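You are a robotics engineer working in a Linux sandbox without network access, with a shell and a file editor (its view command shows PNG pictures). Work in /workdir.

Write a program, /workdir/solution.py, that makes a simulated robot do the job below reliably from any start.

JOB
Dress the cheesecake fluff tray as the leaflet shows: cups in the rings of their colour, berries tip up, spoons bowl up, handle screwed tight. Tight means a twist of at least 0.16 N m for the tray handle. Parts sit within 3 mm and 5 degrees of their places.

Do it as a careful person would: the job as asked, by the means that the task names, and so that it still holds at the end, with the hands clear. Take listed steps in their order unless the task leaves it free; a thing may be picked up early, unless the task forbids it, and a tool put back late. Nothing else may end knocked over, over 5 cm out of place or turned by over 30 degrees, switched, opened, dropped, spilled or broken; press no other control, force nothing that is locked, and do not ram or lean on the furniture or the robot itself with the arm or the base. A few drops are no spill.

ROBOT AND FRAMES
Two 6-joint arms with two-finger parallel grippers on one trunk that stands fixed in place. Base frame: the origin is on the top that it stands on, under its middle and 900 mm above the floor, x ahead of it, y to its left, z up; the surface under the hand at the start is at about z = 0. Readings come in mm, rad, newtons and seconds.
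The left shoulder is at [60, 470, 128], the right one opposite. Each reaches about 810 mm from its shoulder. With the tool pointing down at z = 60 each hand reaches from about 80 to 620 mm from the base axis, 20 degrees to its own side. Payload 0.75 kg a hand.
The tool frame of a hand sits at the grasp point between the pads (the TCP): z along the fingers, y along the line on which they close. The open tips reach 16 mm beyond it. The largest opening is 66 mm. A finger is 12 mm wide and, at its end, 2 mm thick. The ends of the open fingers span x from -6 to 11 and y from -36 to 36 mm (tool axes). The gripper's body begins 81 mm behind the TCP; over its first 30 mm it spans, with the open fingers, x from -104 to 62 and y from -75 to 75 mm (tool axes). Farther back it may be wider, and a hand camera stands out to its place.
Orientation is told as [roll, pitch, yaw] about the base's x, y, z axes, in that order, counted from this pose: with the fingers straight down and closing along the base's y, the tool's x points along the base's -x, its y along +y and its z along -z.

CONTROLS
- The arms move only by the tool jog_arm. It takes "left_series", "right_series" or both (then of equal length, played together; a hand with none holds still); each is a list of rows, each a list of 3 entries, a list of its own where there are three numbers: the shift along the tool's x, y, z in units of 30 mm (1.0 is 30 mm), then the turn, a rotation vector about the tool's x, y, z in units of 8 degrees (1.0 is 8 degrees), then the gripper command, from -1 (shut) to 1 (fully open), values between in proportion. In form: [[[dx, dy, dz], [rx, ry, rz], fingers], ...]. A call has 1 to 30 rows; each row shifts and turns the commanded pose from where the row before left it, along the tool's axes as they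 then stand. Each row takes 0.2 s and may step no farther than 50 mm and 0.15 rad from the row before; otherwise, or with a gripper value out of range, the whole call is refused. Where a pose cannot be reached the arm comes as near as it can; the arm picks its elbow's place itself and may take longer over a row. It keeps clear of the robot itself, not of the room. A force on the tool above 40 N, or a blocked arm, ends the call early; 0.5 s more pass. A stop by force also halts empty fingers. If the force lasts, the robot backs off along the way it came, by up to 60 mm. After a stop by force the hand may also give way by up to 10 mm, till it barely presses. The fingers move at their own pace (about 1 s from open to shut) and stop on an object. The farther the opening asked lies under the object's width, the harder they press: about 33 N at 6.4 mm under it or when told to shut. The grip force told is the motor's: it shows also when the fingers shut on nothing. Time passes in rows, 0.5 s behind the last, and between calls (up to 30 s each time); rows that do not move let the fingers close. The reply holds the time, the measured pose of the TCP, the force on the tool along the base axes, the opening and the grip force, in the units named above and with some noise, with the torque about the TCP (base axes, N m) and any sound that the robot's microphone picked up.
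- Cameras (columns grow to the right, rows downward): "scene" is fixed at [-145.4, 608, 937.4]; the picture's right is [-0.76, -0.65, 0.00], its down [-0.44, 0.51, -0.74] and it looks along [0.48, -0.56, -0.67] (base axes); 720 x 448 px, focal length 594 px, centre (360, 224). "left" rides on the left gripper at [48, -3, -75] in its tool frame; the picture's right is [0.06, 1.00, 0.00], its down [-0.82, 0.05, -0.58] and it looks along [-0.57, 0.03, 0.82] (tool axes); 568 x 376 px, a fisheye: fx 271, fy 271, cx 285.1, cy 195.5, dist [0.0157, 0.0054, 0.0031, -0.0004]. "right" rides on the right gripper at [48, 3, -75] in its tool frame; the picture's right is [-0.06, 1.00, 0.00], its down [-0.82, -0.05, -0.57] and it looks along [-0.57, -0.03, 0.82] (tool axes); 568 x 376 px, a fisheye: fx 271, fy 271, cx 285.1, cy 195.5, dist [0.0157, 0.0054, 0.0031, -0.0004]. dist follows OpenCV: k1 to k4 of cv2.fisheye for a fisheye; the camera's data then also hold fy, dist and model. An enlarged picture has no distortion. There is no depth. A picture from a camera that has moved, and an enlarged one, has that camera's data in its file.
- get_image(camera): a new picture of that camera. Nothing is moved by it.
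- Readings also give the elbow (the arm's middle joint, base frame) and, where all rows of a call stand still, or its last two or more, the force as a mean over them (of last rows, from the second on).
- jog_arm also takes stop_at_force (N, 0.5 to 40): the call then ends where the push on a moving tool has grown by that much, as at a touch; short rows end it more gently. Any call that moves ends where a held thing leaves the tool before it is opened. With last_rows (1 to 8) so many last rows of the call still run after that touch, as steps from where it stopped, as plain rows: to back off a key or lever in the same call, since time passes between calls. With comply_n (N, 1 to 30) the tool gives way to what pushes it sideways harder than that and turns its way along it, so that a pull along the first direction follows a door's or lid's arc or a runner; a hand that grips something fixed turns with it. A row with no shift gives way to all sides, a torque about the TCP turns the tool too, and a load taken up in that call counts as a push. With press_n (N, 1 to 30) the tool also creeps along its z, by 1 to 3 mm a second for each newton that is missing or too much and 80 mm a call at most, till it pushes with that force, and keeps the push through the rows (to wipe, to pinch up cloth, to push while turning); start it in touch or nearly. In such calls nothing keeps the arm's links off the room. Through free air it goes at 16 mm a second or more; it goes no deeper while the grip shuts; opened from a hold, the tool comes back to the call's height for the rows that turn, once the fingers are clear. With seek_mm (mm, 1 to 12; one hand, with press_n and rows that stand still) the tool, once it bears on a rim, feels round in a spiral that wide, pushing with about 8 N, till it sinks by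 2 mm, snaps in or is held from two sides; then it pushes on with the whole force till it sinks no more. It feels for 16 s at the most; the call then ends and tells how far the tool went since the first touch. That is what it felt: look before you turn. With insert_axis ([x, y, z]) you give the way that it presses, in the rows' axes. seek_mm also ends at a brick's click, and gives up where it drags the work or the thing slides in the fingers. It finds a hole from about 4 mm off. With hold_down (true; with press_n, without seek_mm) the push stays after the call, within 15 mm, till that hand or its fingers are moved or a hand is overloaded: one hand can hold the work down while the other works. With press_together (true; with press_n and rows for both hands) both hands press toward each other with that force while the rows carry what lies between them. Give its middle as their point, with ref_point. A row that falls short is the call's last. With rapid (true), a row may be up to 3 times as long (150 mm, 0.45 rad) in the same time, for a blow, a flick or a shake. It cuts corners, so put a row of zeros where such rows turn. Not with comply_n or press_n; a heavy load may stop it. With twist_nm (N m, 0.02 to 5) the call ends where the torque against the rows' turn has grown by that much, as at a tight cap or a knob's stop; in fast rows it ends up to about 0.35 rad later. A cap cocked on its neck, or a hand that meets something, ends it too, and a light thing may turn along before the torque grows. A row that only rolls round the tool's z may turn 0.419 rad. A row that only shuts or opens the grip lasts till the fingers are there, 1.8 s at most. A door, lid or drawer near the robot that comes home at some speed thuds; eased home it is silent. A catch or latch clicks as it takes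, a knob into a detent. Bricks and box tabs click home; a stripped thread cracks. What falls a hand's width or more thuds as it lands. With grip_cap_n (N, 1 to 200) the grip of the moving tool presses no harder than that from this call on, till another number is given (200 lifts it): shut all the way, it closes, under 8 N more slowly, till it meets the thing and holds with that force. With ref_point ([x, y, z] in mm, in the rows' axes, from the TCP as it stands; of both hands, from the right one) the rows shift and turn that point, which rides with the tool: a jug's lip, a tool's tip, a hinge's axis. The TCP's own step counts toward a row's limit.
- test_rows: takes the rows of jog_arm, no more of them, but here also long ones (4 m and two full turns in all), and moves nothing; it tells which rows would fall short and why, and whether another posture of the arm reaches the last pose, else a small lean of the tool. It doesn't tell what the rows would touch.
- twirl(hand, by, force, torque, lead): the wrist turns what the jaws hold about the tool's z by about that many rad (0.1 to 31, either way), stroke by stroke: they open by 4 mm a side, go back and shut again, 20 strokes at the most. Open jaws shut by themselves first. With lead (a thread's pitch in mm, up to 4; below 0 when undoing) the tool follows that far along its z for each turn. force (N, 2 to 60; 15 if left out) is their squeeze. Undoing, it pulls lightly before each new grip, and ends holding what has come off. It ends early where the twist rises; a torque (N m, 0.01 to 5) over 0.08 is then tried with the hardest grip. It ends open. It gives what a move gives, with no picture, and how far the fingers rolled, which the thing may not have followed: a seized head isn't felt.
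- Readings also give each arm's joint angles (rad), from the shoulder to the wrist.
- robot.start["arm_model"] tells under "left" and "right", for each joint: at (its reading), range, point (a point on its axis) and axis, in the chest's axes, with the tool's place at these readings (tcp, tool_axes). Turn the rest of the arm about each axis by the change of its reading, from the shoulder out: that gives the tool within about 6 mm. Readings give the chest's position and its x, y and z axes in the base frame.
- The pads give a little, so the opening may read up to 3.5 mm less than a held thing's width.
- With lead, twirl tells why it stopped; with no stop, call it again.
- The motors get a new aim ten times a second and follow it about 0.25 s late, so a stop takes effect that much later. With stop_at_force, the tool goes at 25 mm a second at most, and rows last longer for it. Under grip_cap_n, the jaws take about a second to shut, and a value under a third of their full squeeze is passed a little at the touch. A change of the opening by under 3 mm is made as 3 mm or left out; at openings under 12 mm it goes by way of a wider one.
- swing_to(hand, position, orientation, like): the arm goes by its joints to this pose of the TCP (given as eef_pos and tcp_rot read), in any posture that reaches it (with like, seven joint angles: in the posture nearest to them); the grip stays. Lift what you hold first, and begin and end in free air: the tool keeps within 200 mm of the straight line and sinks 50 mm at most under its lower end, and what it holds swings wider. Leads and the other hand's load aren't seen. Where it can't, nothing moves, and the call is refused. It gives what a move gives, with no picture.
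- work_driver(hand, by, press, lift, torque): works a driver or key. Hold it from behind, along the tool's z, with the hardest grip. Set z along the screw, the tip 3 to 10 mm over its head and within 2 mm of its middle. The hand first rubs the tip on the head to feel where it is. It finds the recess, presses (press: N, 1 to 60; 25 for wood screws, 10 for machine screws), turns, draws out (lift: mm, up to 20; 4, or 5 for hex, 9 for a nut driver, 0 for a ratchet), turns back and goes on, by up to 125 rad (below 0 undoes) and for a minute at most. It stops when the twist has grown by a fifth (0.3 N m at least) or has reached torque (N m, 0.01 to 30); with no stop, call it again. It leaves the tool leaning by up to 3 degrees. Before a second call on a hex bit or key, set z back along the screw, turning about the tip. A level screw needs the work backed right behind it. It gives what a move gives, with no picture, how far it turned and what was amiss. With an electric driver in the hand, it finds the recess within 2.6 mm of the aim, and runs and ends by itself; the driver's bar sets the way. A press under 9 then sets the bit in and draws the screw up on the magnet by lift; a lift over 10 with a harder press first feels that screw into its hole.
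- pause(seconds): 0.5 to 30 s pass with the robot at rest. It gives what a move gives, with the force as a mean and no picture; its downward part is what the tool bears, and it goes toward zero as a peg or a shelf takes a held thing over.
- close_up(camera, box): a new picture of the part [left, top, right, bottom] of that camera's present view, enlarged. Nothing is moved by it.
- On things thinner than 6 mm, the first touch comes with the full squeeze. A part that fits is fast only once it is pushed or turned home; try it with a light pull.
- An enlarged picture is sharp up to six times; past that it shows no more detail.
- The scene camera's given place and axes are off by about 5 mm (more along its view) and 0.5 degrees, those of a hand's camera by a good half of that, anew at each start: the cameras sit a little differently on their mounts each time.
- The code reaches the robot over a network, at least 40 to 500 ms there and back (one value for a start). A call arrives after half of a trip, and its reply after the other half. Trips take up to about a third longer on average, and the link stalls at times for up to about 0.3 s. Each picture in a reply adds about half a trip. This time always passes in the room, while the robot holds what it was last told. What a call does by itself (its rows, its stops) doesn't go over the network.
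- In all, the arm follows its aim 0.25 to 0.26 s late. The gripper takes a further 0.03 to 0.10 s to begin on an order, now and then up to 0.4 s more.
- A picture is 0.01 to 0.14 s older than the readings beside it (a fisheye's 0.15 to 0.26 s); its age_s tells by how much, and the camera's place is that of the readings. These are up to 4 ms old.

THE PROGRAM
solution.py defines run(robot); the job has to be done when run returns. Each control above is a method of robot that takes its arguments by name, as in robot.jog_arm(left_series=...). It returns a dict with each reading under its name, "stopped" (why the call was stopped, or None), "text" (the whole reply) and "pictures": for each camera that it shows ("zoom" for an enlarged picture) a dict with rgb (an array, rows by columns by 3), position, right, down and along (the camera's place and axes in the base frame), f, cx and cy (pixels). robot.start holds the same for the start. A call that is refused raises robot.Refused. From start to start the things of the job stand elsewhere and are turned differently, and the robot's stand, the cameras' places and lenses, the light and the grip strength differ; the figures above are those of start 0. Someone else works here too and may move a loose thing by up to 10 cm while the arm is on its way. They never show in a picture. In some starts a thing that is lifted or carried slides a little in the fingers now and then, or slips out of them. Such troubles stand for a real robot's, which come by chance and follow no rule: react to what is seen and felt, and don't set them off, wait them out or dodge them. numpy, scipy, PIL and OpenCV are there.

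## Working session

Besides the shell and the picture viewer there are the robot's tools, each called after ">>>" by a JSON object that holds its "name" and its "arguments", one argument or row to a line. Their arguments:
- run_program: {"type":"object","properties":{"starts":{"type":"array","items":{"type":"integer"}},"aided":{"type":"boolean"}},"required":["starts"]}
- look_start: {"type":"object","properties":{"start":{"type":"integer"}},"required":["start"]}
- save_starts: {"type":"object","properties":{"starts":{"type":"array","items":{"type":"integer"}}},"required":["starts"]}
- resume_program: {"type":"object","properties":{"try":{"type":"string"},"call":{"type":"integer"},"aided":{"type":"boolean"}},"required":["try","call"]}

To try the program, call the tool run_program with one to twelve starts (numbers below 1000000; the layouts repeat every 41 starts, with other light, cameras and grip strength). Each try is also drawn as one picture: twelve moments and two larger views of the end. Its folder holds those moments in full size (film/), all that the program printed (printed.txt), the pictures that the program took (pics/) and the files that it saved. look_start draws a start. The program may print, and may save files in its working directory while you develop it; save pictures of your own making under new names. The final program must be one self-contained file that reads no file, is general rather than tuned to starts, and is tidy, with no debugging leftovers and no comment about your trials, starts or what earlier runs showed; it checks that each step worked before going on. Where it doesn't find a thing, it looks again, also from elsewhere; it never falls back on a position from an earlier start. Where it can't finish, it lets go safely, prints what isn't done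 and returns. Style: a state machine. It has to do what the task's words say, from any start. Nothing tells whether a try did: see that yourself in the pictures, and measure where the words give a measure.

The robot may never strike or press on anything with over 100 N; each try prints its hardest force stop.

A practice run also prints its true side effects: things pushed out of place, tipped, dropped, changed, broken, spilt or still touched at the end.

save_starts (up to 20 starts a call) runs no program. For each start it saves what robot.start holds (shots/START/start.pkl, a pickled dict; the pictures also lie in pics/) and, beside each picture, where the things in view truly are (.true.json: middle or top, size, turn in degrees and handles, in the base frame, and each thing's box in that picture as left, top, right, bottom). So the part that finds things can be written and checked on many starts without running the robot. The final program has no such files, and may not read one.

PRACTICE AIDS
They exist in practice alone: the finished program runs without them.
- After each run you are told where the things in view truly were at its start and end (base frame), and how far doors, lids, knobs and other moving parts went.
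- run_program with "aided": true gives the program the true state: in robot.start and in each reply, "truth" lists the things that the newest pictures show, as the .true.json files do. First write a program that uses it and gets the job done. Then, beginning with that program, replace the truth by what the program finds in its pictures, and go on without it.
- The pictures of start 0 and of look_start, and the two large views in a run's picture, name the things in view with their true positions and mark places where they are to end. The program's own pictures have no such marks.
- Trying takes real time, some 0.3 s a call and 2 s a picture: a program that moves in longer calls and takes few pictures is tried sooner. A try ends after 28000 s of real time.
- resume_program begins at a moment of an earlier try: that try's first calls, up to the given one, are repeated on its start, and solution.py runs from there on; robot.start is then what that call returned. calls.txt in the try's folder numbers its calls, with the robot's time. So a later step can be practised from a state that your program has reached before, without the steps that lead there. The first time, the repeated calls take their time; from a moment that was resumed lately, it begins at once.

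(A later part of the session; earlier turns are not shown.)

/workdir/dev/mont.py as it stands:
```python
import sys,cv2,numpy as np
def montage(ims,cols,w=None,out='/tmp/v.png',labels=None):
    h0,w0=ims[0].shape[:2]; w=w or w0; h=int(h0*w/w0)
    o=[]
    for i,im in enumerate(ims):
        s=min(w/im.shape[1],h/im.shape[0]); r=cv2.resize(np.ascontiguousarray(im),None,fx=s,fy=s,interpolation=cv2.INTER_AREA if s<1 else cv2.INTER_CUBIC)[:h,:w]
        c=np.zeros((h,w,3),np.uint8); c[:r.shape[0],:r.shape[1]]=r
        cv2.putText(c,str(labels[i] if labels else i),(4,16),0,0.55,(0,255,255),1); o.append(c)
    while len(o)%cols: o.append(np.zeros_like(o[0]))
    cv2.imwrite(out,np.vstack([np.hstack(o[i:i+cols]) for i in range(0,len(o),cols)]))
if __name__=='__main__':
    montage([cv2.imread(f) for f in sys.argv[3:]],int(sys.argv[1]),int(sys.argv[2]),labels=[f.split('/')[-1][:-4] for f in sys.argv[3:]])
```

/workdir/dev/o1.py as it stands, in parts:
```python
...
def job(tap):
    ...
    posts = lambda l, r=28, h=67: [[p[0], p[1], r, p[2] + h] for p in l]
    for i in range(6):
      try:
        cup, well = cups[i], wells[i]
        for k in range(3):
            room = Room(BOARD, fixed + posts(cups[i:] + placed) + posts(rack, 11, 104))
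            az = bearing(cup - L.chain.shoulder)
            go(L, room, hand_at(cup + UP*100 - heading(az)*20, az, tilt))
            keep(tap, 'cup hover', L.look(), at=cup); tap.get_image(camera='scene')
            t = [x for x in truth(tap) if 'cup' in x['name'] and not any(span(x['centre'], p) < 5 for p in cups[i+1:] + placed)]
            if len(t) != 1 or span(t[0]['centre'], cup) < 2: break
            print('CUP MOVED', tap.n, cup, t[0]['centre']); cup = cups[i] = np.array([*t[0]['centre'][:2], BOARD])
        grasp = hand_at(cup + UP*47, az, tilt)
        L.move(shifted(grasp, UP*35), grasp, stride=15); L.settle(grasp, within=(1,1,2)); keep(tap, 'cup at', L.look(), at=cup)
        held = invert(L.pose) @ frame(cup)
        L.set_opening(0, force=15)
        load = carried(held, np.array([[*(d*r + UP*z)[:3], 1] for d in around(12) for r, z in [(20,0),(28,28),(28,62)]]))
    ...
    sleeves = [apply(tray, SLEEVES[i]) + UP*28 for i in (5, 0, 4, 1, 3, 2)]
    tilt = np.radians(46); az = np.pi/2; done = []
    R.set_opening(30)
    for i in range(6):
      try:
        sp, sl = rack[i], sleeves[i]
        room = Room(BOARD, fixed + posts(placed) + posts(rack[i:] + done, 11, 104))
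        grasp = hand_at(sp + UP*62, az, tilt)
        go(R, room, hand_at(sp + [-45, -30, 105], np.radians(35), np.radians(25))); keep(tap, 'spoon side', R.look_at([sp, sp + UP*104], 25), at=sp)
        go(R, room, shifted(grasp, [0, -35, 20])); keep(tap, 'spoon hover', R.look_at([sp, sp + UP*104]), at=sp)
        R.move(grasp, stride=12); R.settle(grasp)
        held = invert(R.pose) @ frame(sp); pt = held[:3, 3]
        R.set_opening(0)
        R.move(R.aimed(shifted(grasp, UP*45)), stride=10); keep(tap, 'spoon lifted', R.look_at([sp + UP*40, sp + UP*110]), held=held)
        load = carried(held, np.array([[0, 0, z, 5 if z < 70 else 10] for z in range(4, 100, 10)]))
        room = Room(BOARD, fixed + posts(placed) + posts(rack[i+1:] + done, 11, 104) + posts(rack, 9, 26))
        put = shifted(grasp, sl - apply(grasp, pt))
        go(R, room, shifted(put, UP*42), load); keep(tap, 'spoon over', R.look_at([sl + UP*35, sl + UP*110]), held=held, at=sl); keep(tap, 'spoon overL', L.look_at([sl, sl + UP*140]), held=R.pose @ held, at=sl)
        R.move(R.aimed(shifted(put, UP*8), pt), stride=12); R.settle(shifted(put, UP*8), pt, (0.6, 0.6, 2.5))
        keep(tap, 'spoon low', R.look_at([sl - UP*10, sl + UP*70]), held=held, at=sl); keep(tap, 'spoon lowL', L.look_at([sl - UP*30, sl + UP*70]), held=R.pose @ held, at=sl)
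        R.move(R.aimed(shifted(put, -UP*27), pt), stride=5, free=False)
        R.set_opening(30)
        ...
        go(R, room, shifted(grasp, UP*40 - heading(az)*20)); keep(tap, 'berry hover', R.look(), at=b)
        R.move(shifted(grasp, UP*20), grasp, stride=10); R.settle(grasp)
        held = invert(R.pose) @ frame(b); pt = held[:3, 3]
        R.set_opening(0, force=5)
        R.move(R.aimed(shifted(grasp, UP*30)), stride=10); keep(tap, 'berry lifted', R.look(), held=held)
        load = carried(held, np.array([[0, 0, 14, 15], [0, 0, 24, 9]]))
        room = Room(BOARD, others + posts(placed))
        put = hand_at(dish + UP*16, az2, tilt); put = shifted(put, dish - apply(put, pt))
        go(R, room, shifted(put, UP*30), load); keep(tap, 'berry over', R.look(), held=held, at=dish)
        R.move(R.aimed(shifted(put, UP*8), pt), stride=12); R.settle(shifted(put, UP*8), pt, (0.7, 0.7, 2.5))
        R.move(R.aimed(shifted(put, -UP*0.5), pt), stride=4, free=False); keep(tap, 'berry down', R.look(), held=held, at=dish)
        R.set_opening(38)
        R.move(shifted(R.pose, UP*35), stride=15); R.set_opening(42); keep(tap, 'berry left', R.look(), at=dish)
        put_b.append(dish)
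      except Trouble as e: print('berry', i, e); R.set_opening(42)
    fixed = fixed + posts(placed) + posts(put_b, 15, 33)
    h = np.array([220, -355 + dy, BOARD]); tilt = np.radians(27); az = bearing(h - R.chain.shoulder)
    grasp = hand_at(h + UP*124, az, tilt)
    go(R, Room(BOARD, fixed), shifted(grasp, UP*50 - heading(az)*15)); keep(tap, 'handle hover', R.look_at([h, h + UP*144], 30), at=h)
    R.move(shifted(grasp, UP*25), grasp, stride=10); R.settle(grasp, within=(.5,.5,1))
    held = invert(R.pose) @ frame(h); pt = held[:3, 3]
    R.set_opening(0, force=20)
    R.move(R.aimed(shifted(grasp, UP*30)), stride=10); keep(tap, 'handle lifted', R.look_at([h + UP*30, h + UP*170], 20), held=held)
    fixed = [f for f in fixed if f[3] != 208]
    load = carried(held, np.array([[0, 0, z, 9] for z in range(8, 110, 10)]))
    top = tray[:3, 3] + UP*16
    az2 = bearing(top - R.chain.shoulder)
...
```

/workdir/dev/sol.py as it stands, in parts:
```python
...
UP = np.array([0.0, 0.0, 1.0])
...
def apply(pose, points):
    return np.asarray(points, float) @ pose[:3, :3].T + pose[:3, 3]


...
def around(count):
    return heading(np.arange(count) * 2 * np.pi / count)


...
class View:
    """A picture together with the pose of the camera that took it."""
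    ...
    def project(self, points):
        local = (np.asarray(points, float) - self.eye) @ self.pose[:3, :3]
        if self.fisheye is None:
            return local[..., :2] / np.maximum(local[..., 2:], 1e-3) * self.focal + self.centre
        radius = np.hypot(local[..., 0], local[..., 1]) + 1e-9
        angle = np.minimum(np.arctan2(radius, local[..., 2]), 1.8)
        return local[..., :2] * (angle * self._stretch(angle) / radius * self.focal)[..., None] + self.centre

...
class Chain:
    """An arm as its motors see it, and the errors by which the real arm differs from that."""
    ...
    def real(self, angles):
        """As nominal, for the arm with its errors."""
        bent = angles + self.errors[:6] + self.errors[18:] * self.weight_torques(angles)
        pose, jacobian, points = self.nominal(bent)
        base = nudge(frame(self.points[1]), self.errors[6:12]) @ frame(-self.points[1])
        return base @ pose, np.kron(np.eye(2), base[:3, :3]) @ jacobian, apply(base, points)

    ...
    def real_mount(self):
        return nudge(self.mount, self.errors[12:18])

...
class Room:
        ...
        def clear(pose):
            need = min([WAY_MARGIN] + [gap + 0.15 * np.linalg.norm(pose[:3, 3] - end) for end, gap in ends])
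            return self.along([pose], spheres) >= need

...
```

```bash
cd /workdir && mkdir -p data && cat > dev/mkds.py <<'E'
import sys,pickle,numpy as np
for run in sys.argv[1:]:
    log=pickle.load(open('/workdir/runs/'+run+'/log.pkl','rb')); kept,cal=pickle.load(open('/workdir/runs/'+run+'/kept.pkl','rb'))
    for k in kept:
        r=log[k['n']]['reply']; k['picture']=list(r['pictures'].values())[0]; k['truth']=r.get('truth'); k['run']=run
    pickle.dump((kept,cal,log[0]['reply']),open('/workdir/data/'+run+'.pkl','wb'))
E
python3 dev/mkds.py 019_start{2,4,8,9} 020_start{1,3,4,5,6,7,10,11}; rm runs/019*/log.pkl runs/020*/log.pkl
cat > dev/ds.py <<'E'
import sys,pickle,re,time,numpy as np,cv2
sys.path.insert(0,'/workdir/dev'); from sol import *
from mont import montage
np.set_printoptions(precision=1,suppress=True,linewidth=200)
_cache={}
def load(run,pat):
    if run not in _cache: _cache.clear(); _cache[run]=pickle.load(open('/workdir/data/'+run+'.pkl','rb'))
    kept,cal,start=_cache[run]; out=[]
    for k in kept:
        if re.fullmatch(pat,k['tag']):
            ch=Chain(start,k['side']); ch.errors=cal[k['side']]
            hand=ch.real(k['angles'])[0]; v=View(k['picture'],hand@ch.real_mount()); v.hand=hand; v.opening=k['opening']; v.angles=k['angles']; v.k=k; v.cal=cal; v.label='%s %d'%(run[9:],k['n']); out.append(v)
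    return out
def true(v,name,p):
    T=[t for t in v.k['truth'] if name in t['name']]
    return min(T,key=lambda t:np.linalg.norm(np.array(t['centre'])-p)) if T else None
def canvas(v,s=1): return cv2.resize(np.ascontiguousarray(v.rgb[...,::-1].astype(np.uint8)),None,fx=s,fy=s,interpolation=cv2.INTER_CUBIC)
def dots(im,px,s=1,col=(0,255,0),r=1):
    for p in np.reshape(px,(-1,2)):
        if np.all(np.abs(p)<5000): cv2.circle(im,tuple(int(x) for x in ((p+.5)*s-.5)*16),int(r*16),col,-1,cv2.LINE_AA,4)
def crop(im,px,s=1,m=20):
    px=np.reshape(px,(-1,2))*s; lo=np.maximum(px.min(0)-m*s,0).astype(int); hi=(px.max(0)+m*s).astype(int); return im[lo[1]:hi[1],lo[0]:hi[0]]
E
cat > /tmp/a.py <<'E'
from ds import *
ims=[];lab=[]
for run in ['019_start2','019_start4','019_start8','019_start9']:
    for v in load(run,'over'): ims.append(canvas(v)); lab.append(v.label)
    for v in load(run,'overz'): ims.append(canvas(v)); lab.append(v.label)
montage(ims,5,400,labels=lab)
E
cd dev && PYTHONPATH=. python3 /tmp/a.py
```

```text
Traceback (most recent call last):
  File "/tmp/a.py", line 1, in <module>
    from ds import *
  File "/workdir/dev/ds.py", line 1, in <module>
    import sys,pickle,re,time,numpy as np,cv2
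ModuleNotFoundError: No module named 'cv2'
```

View /tmp/v.png

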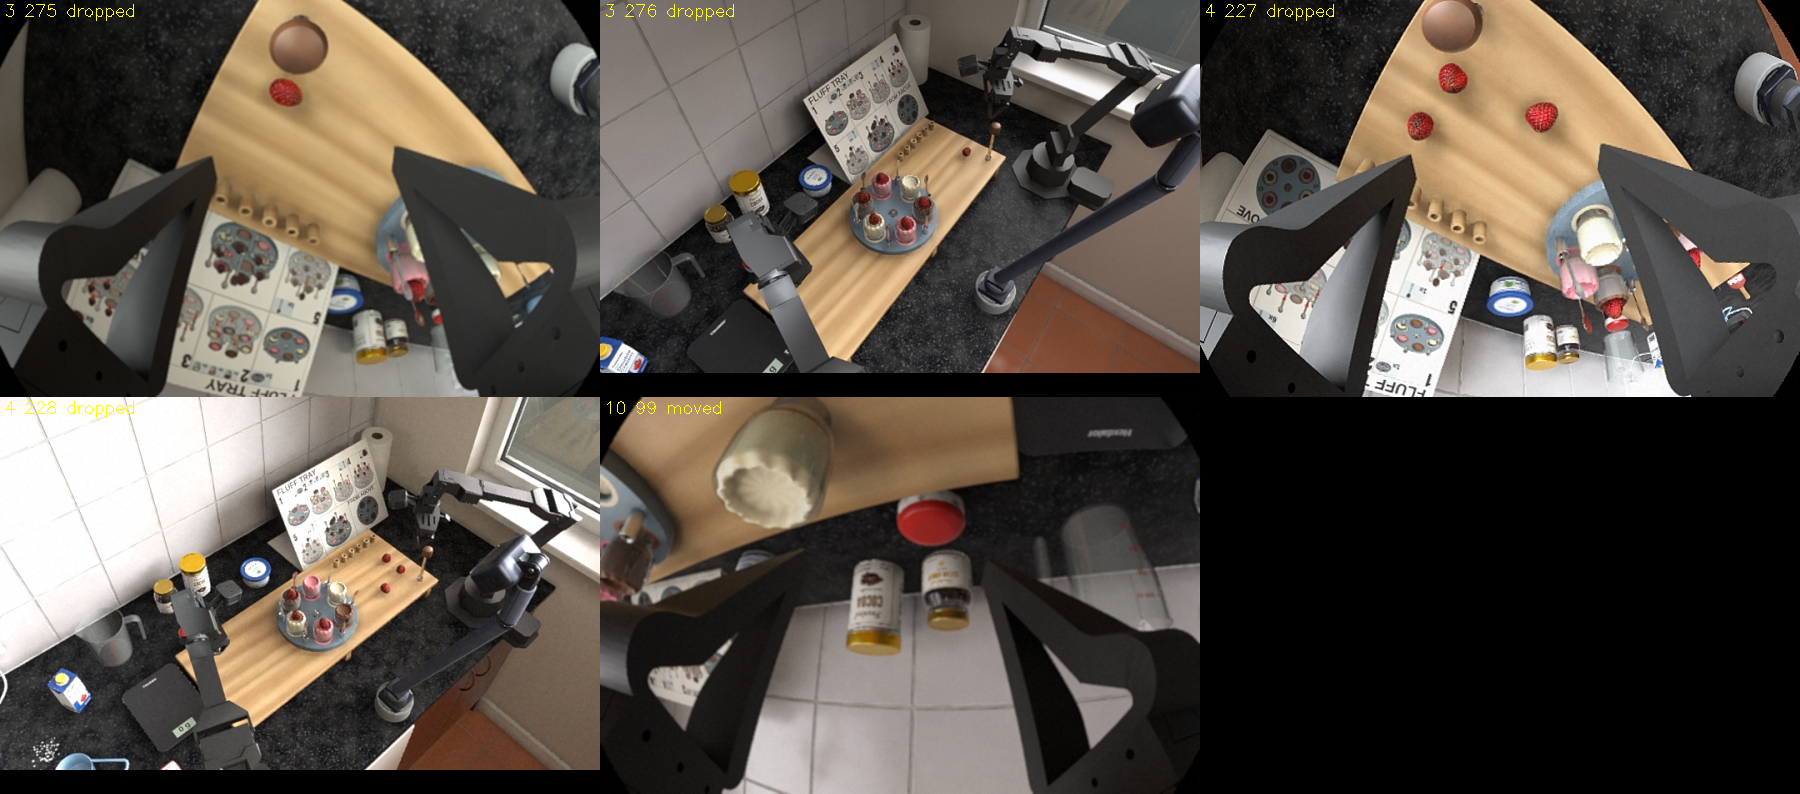

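```bash
cd /workdir && cat > dev/py.sh <<'E'
#!/bin/bash
# py.sh script : run with dev on the path, library rebuilt
cd /workdir; cat src/[0-9]*.py > dev/sol.py; PYTHONPATH=/workdir/dev:$PYTHONPATH exec python3 "$@"
E
chmod +x dev/py.sh; dev/py.sh /tmp/a.py
```

```text
(no output)
```

View /tmp/v.png

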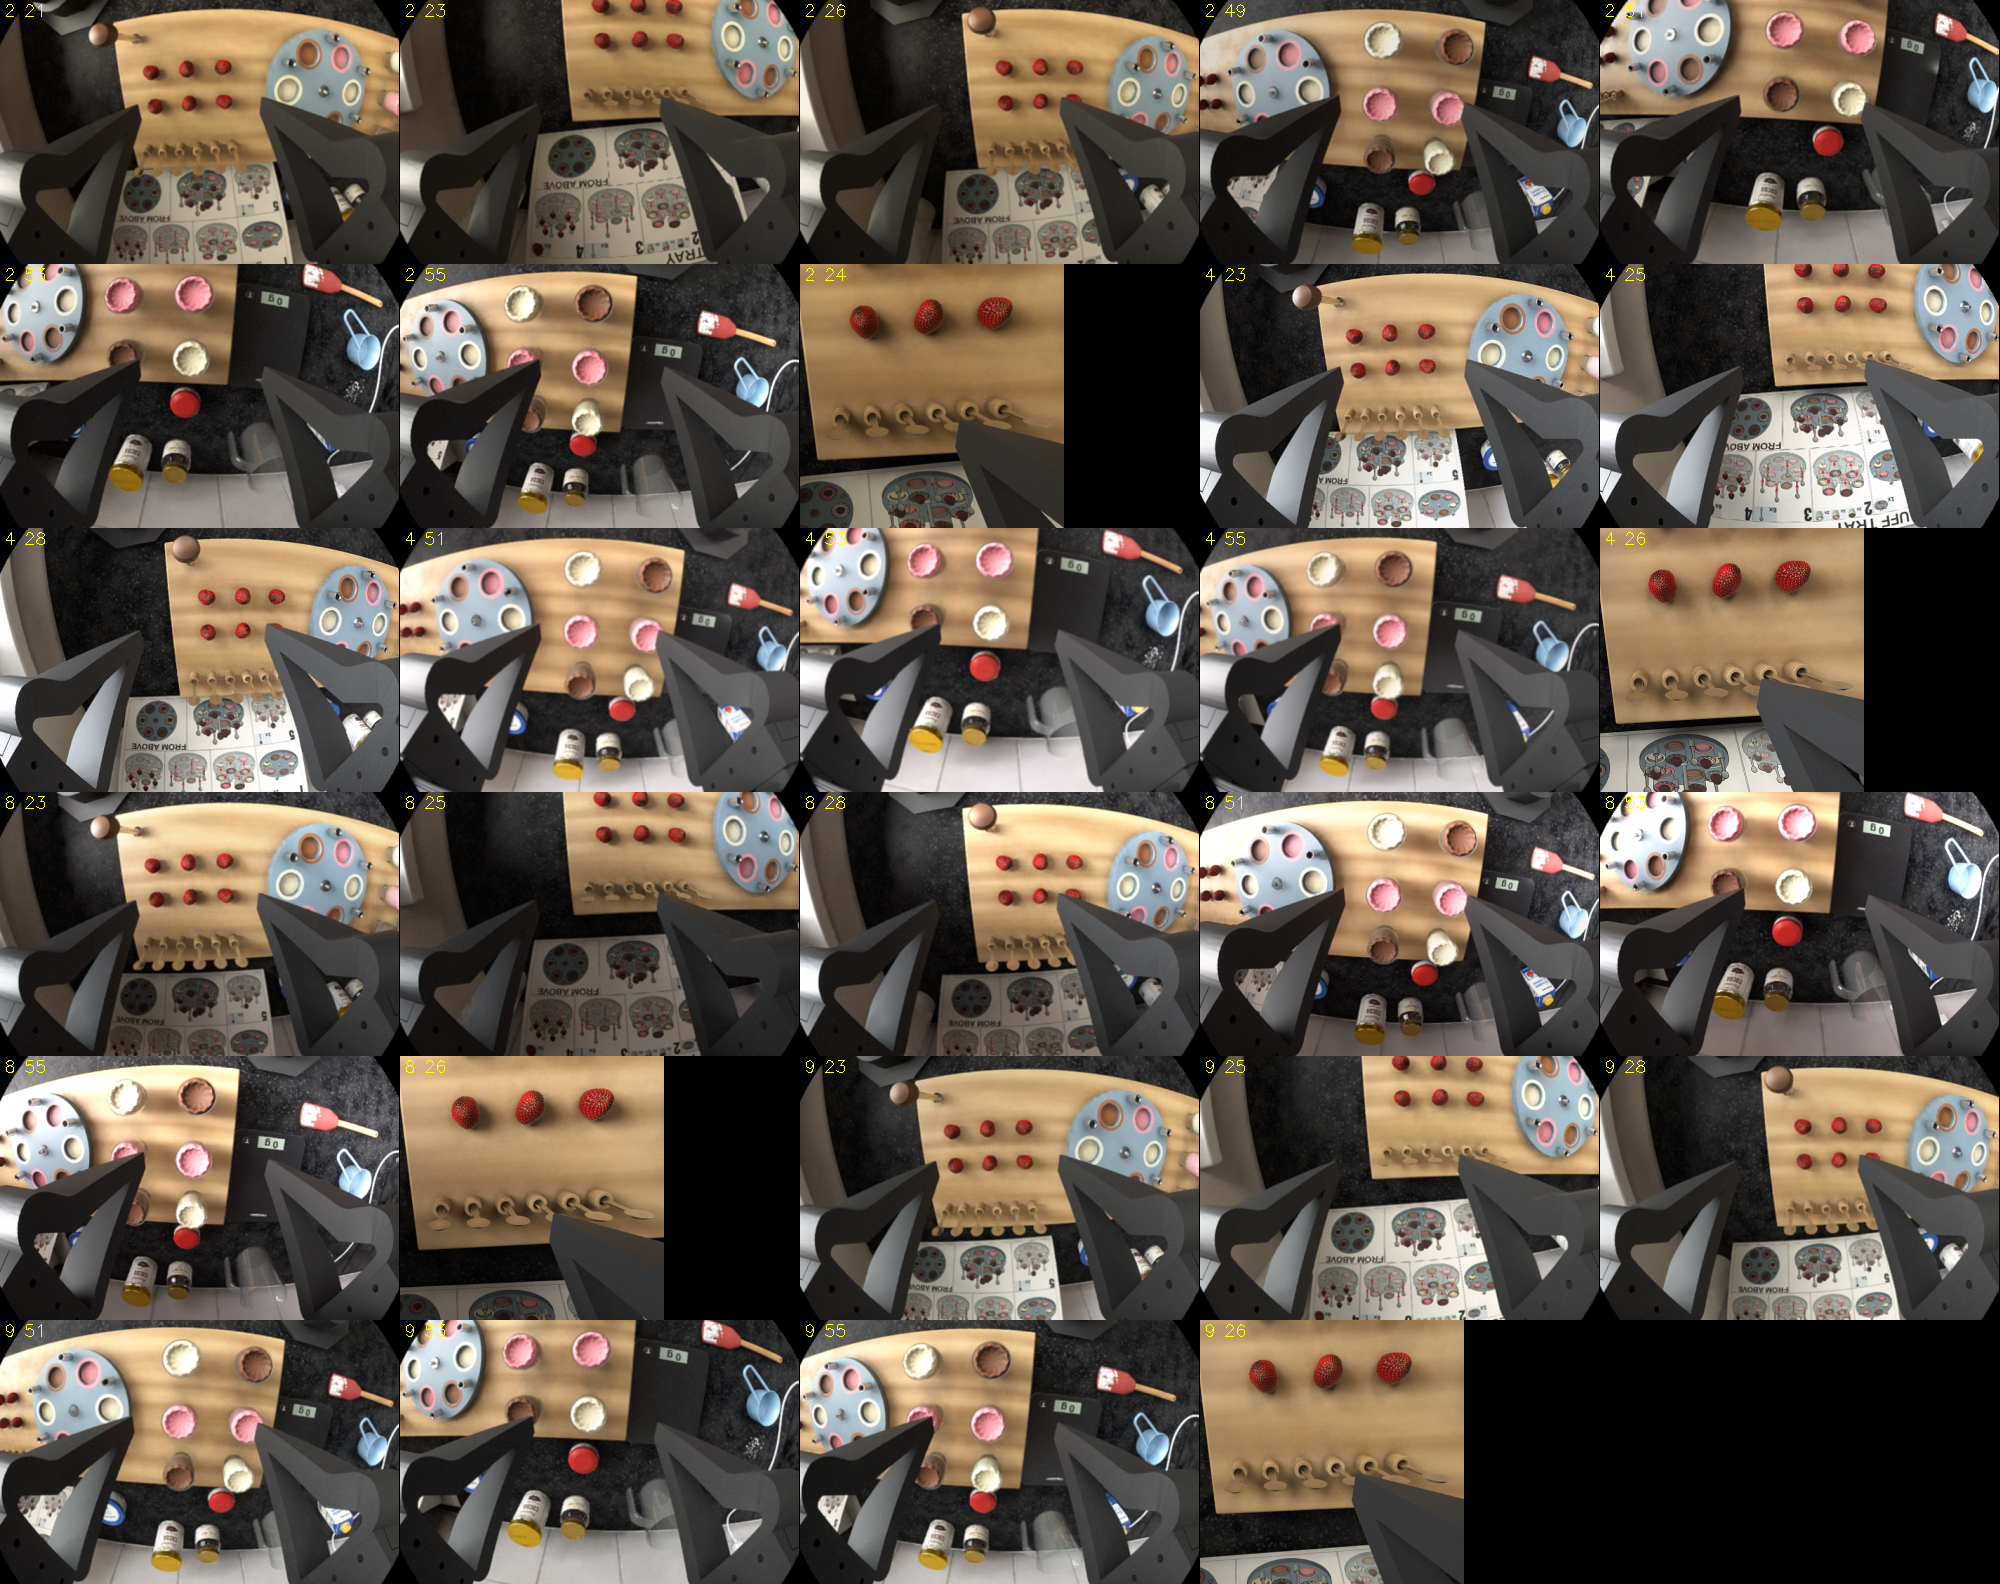

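```bash
cd /workdir && cat > /tmp/a.py <<'E'
from ds import *
ims=[];lab=[]
for run in ['019_start2','019_start8','019_start9','019_start4']:
    for v in load(run,'cup lifted')[:3:1]:
        P=v.hand@v.k['held']; im=canvas(v,3)
        for r,z in [(28,62),(20,0),(20,12),(28,31),(22,67)]:
            dots(im,v.project(apply(P,around(24)*r+UP*z)),3,r=1.5)
        ims.append(im[:750,470:1240]); lab.append(v.label)
montage(ims,4,500,labels=lab)
E
dev/py.sh /tmp/a.py
```

```text
(no output)
```

View /tmp/v.png

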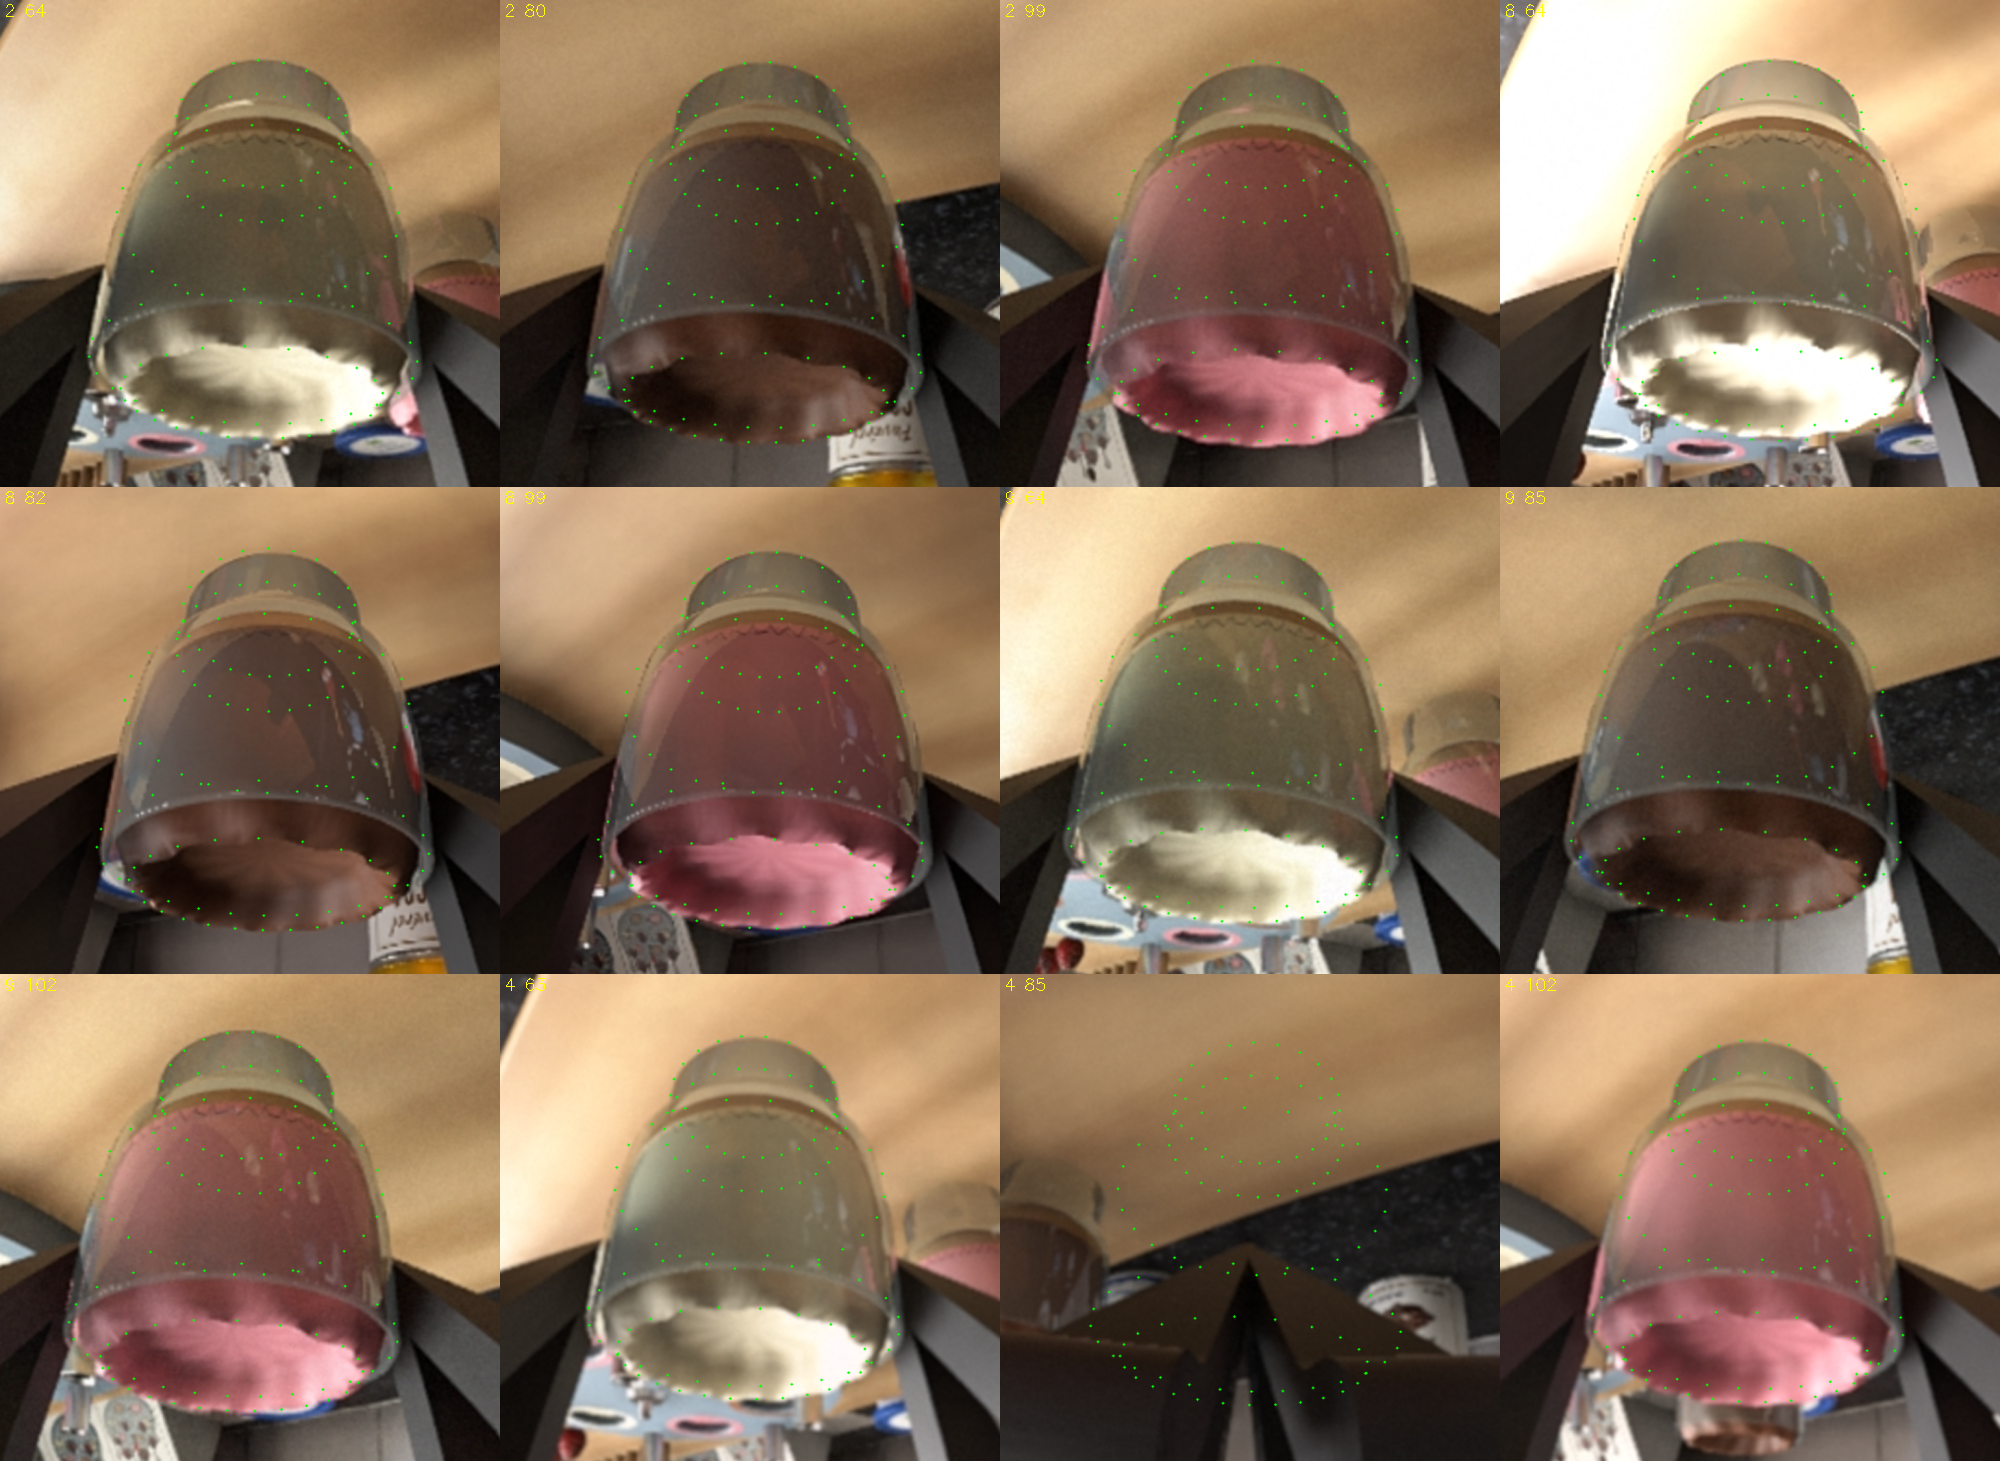

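```bash
cd /workdir && cat > /tmp/a.py <<'E'
from ds import *
def field(v):
    colour = cv2.GaussianBlur(np.log(v.rgb + 20) @ np.float32([[0.33, 1.5, 0], [0.34, -1.5, 1.5], [0.33, 0, -1.5]]), (0, 0), 0.9)
    gx, gy = (cv2.Sobel(colour, -1, *o, scale=1/8) for o in ((1, 0), (0, 1)))
    power = np.sum(gx**2 + gy**2, -1)
    floor = 4 * np.percentile(power, 35)
    sharp = np.clip(power / (cv2.GaussianBlur(power, (0, 0), 2.5) + floor) - 0.7, 0, 1.5)
    return sharp, np.sqrt(floor)
ims=[];lab=[]
for run,pat,i in [('019_start4','over',4),('019_start8','cup lifted',0),('019_start4','cup hover',0),('019_start8','spoon side',2),('019_start4','spoon hover',2),('019_start9','spoon lifted',3),('019_start9','handle hover',0),('019_start8','berry over',2)]:
    v=load(run,pat)[i]; s,f=field(v); ims+= [canvas(v),np.repeat((s*170).astype(np.uint8)[...,None],3,2)]; lab+=[v.label,'%.4f'%f]
montage([cv2.copyMakeBorder(i,0,568-i.shape[0],0,0,0) for i in ims],4,480,labels=lab)
E
dev/py.sh /tmp/a.py
```

```text
(no output)
```

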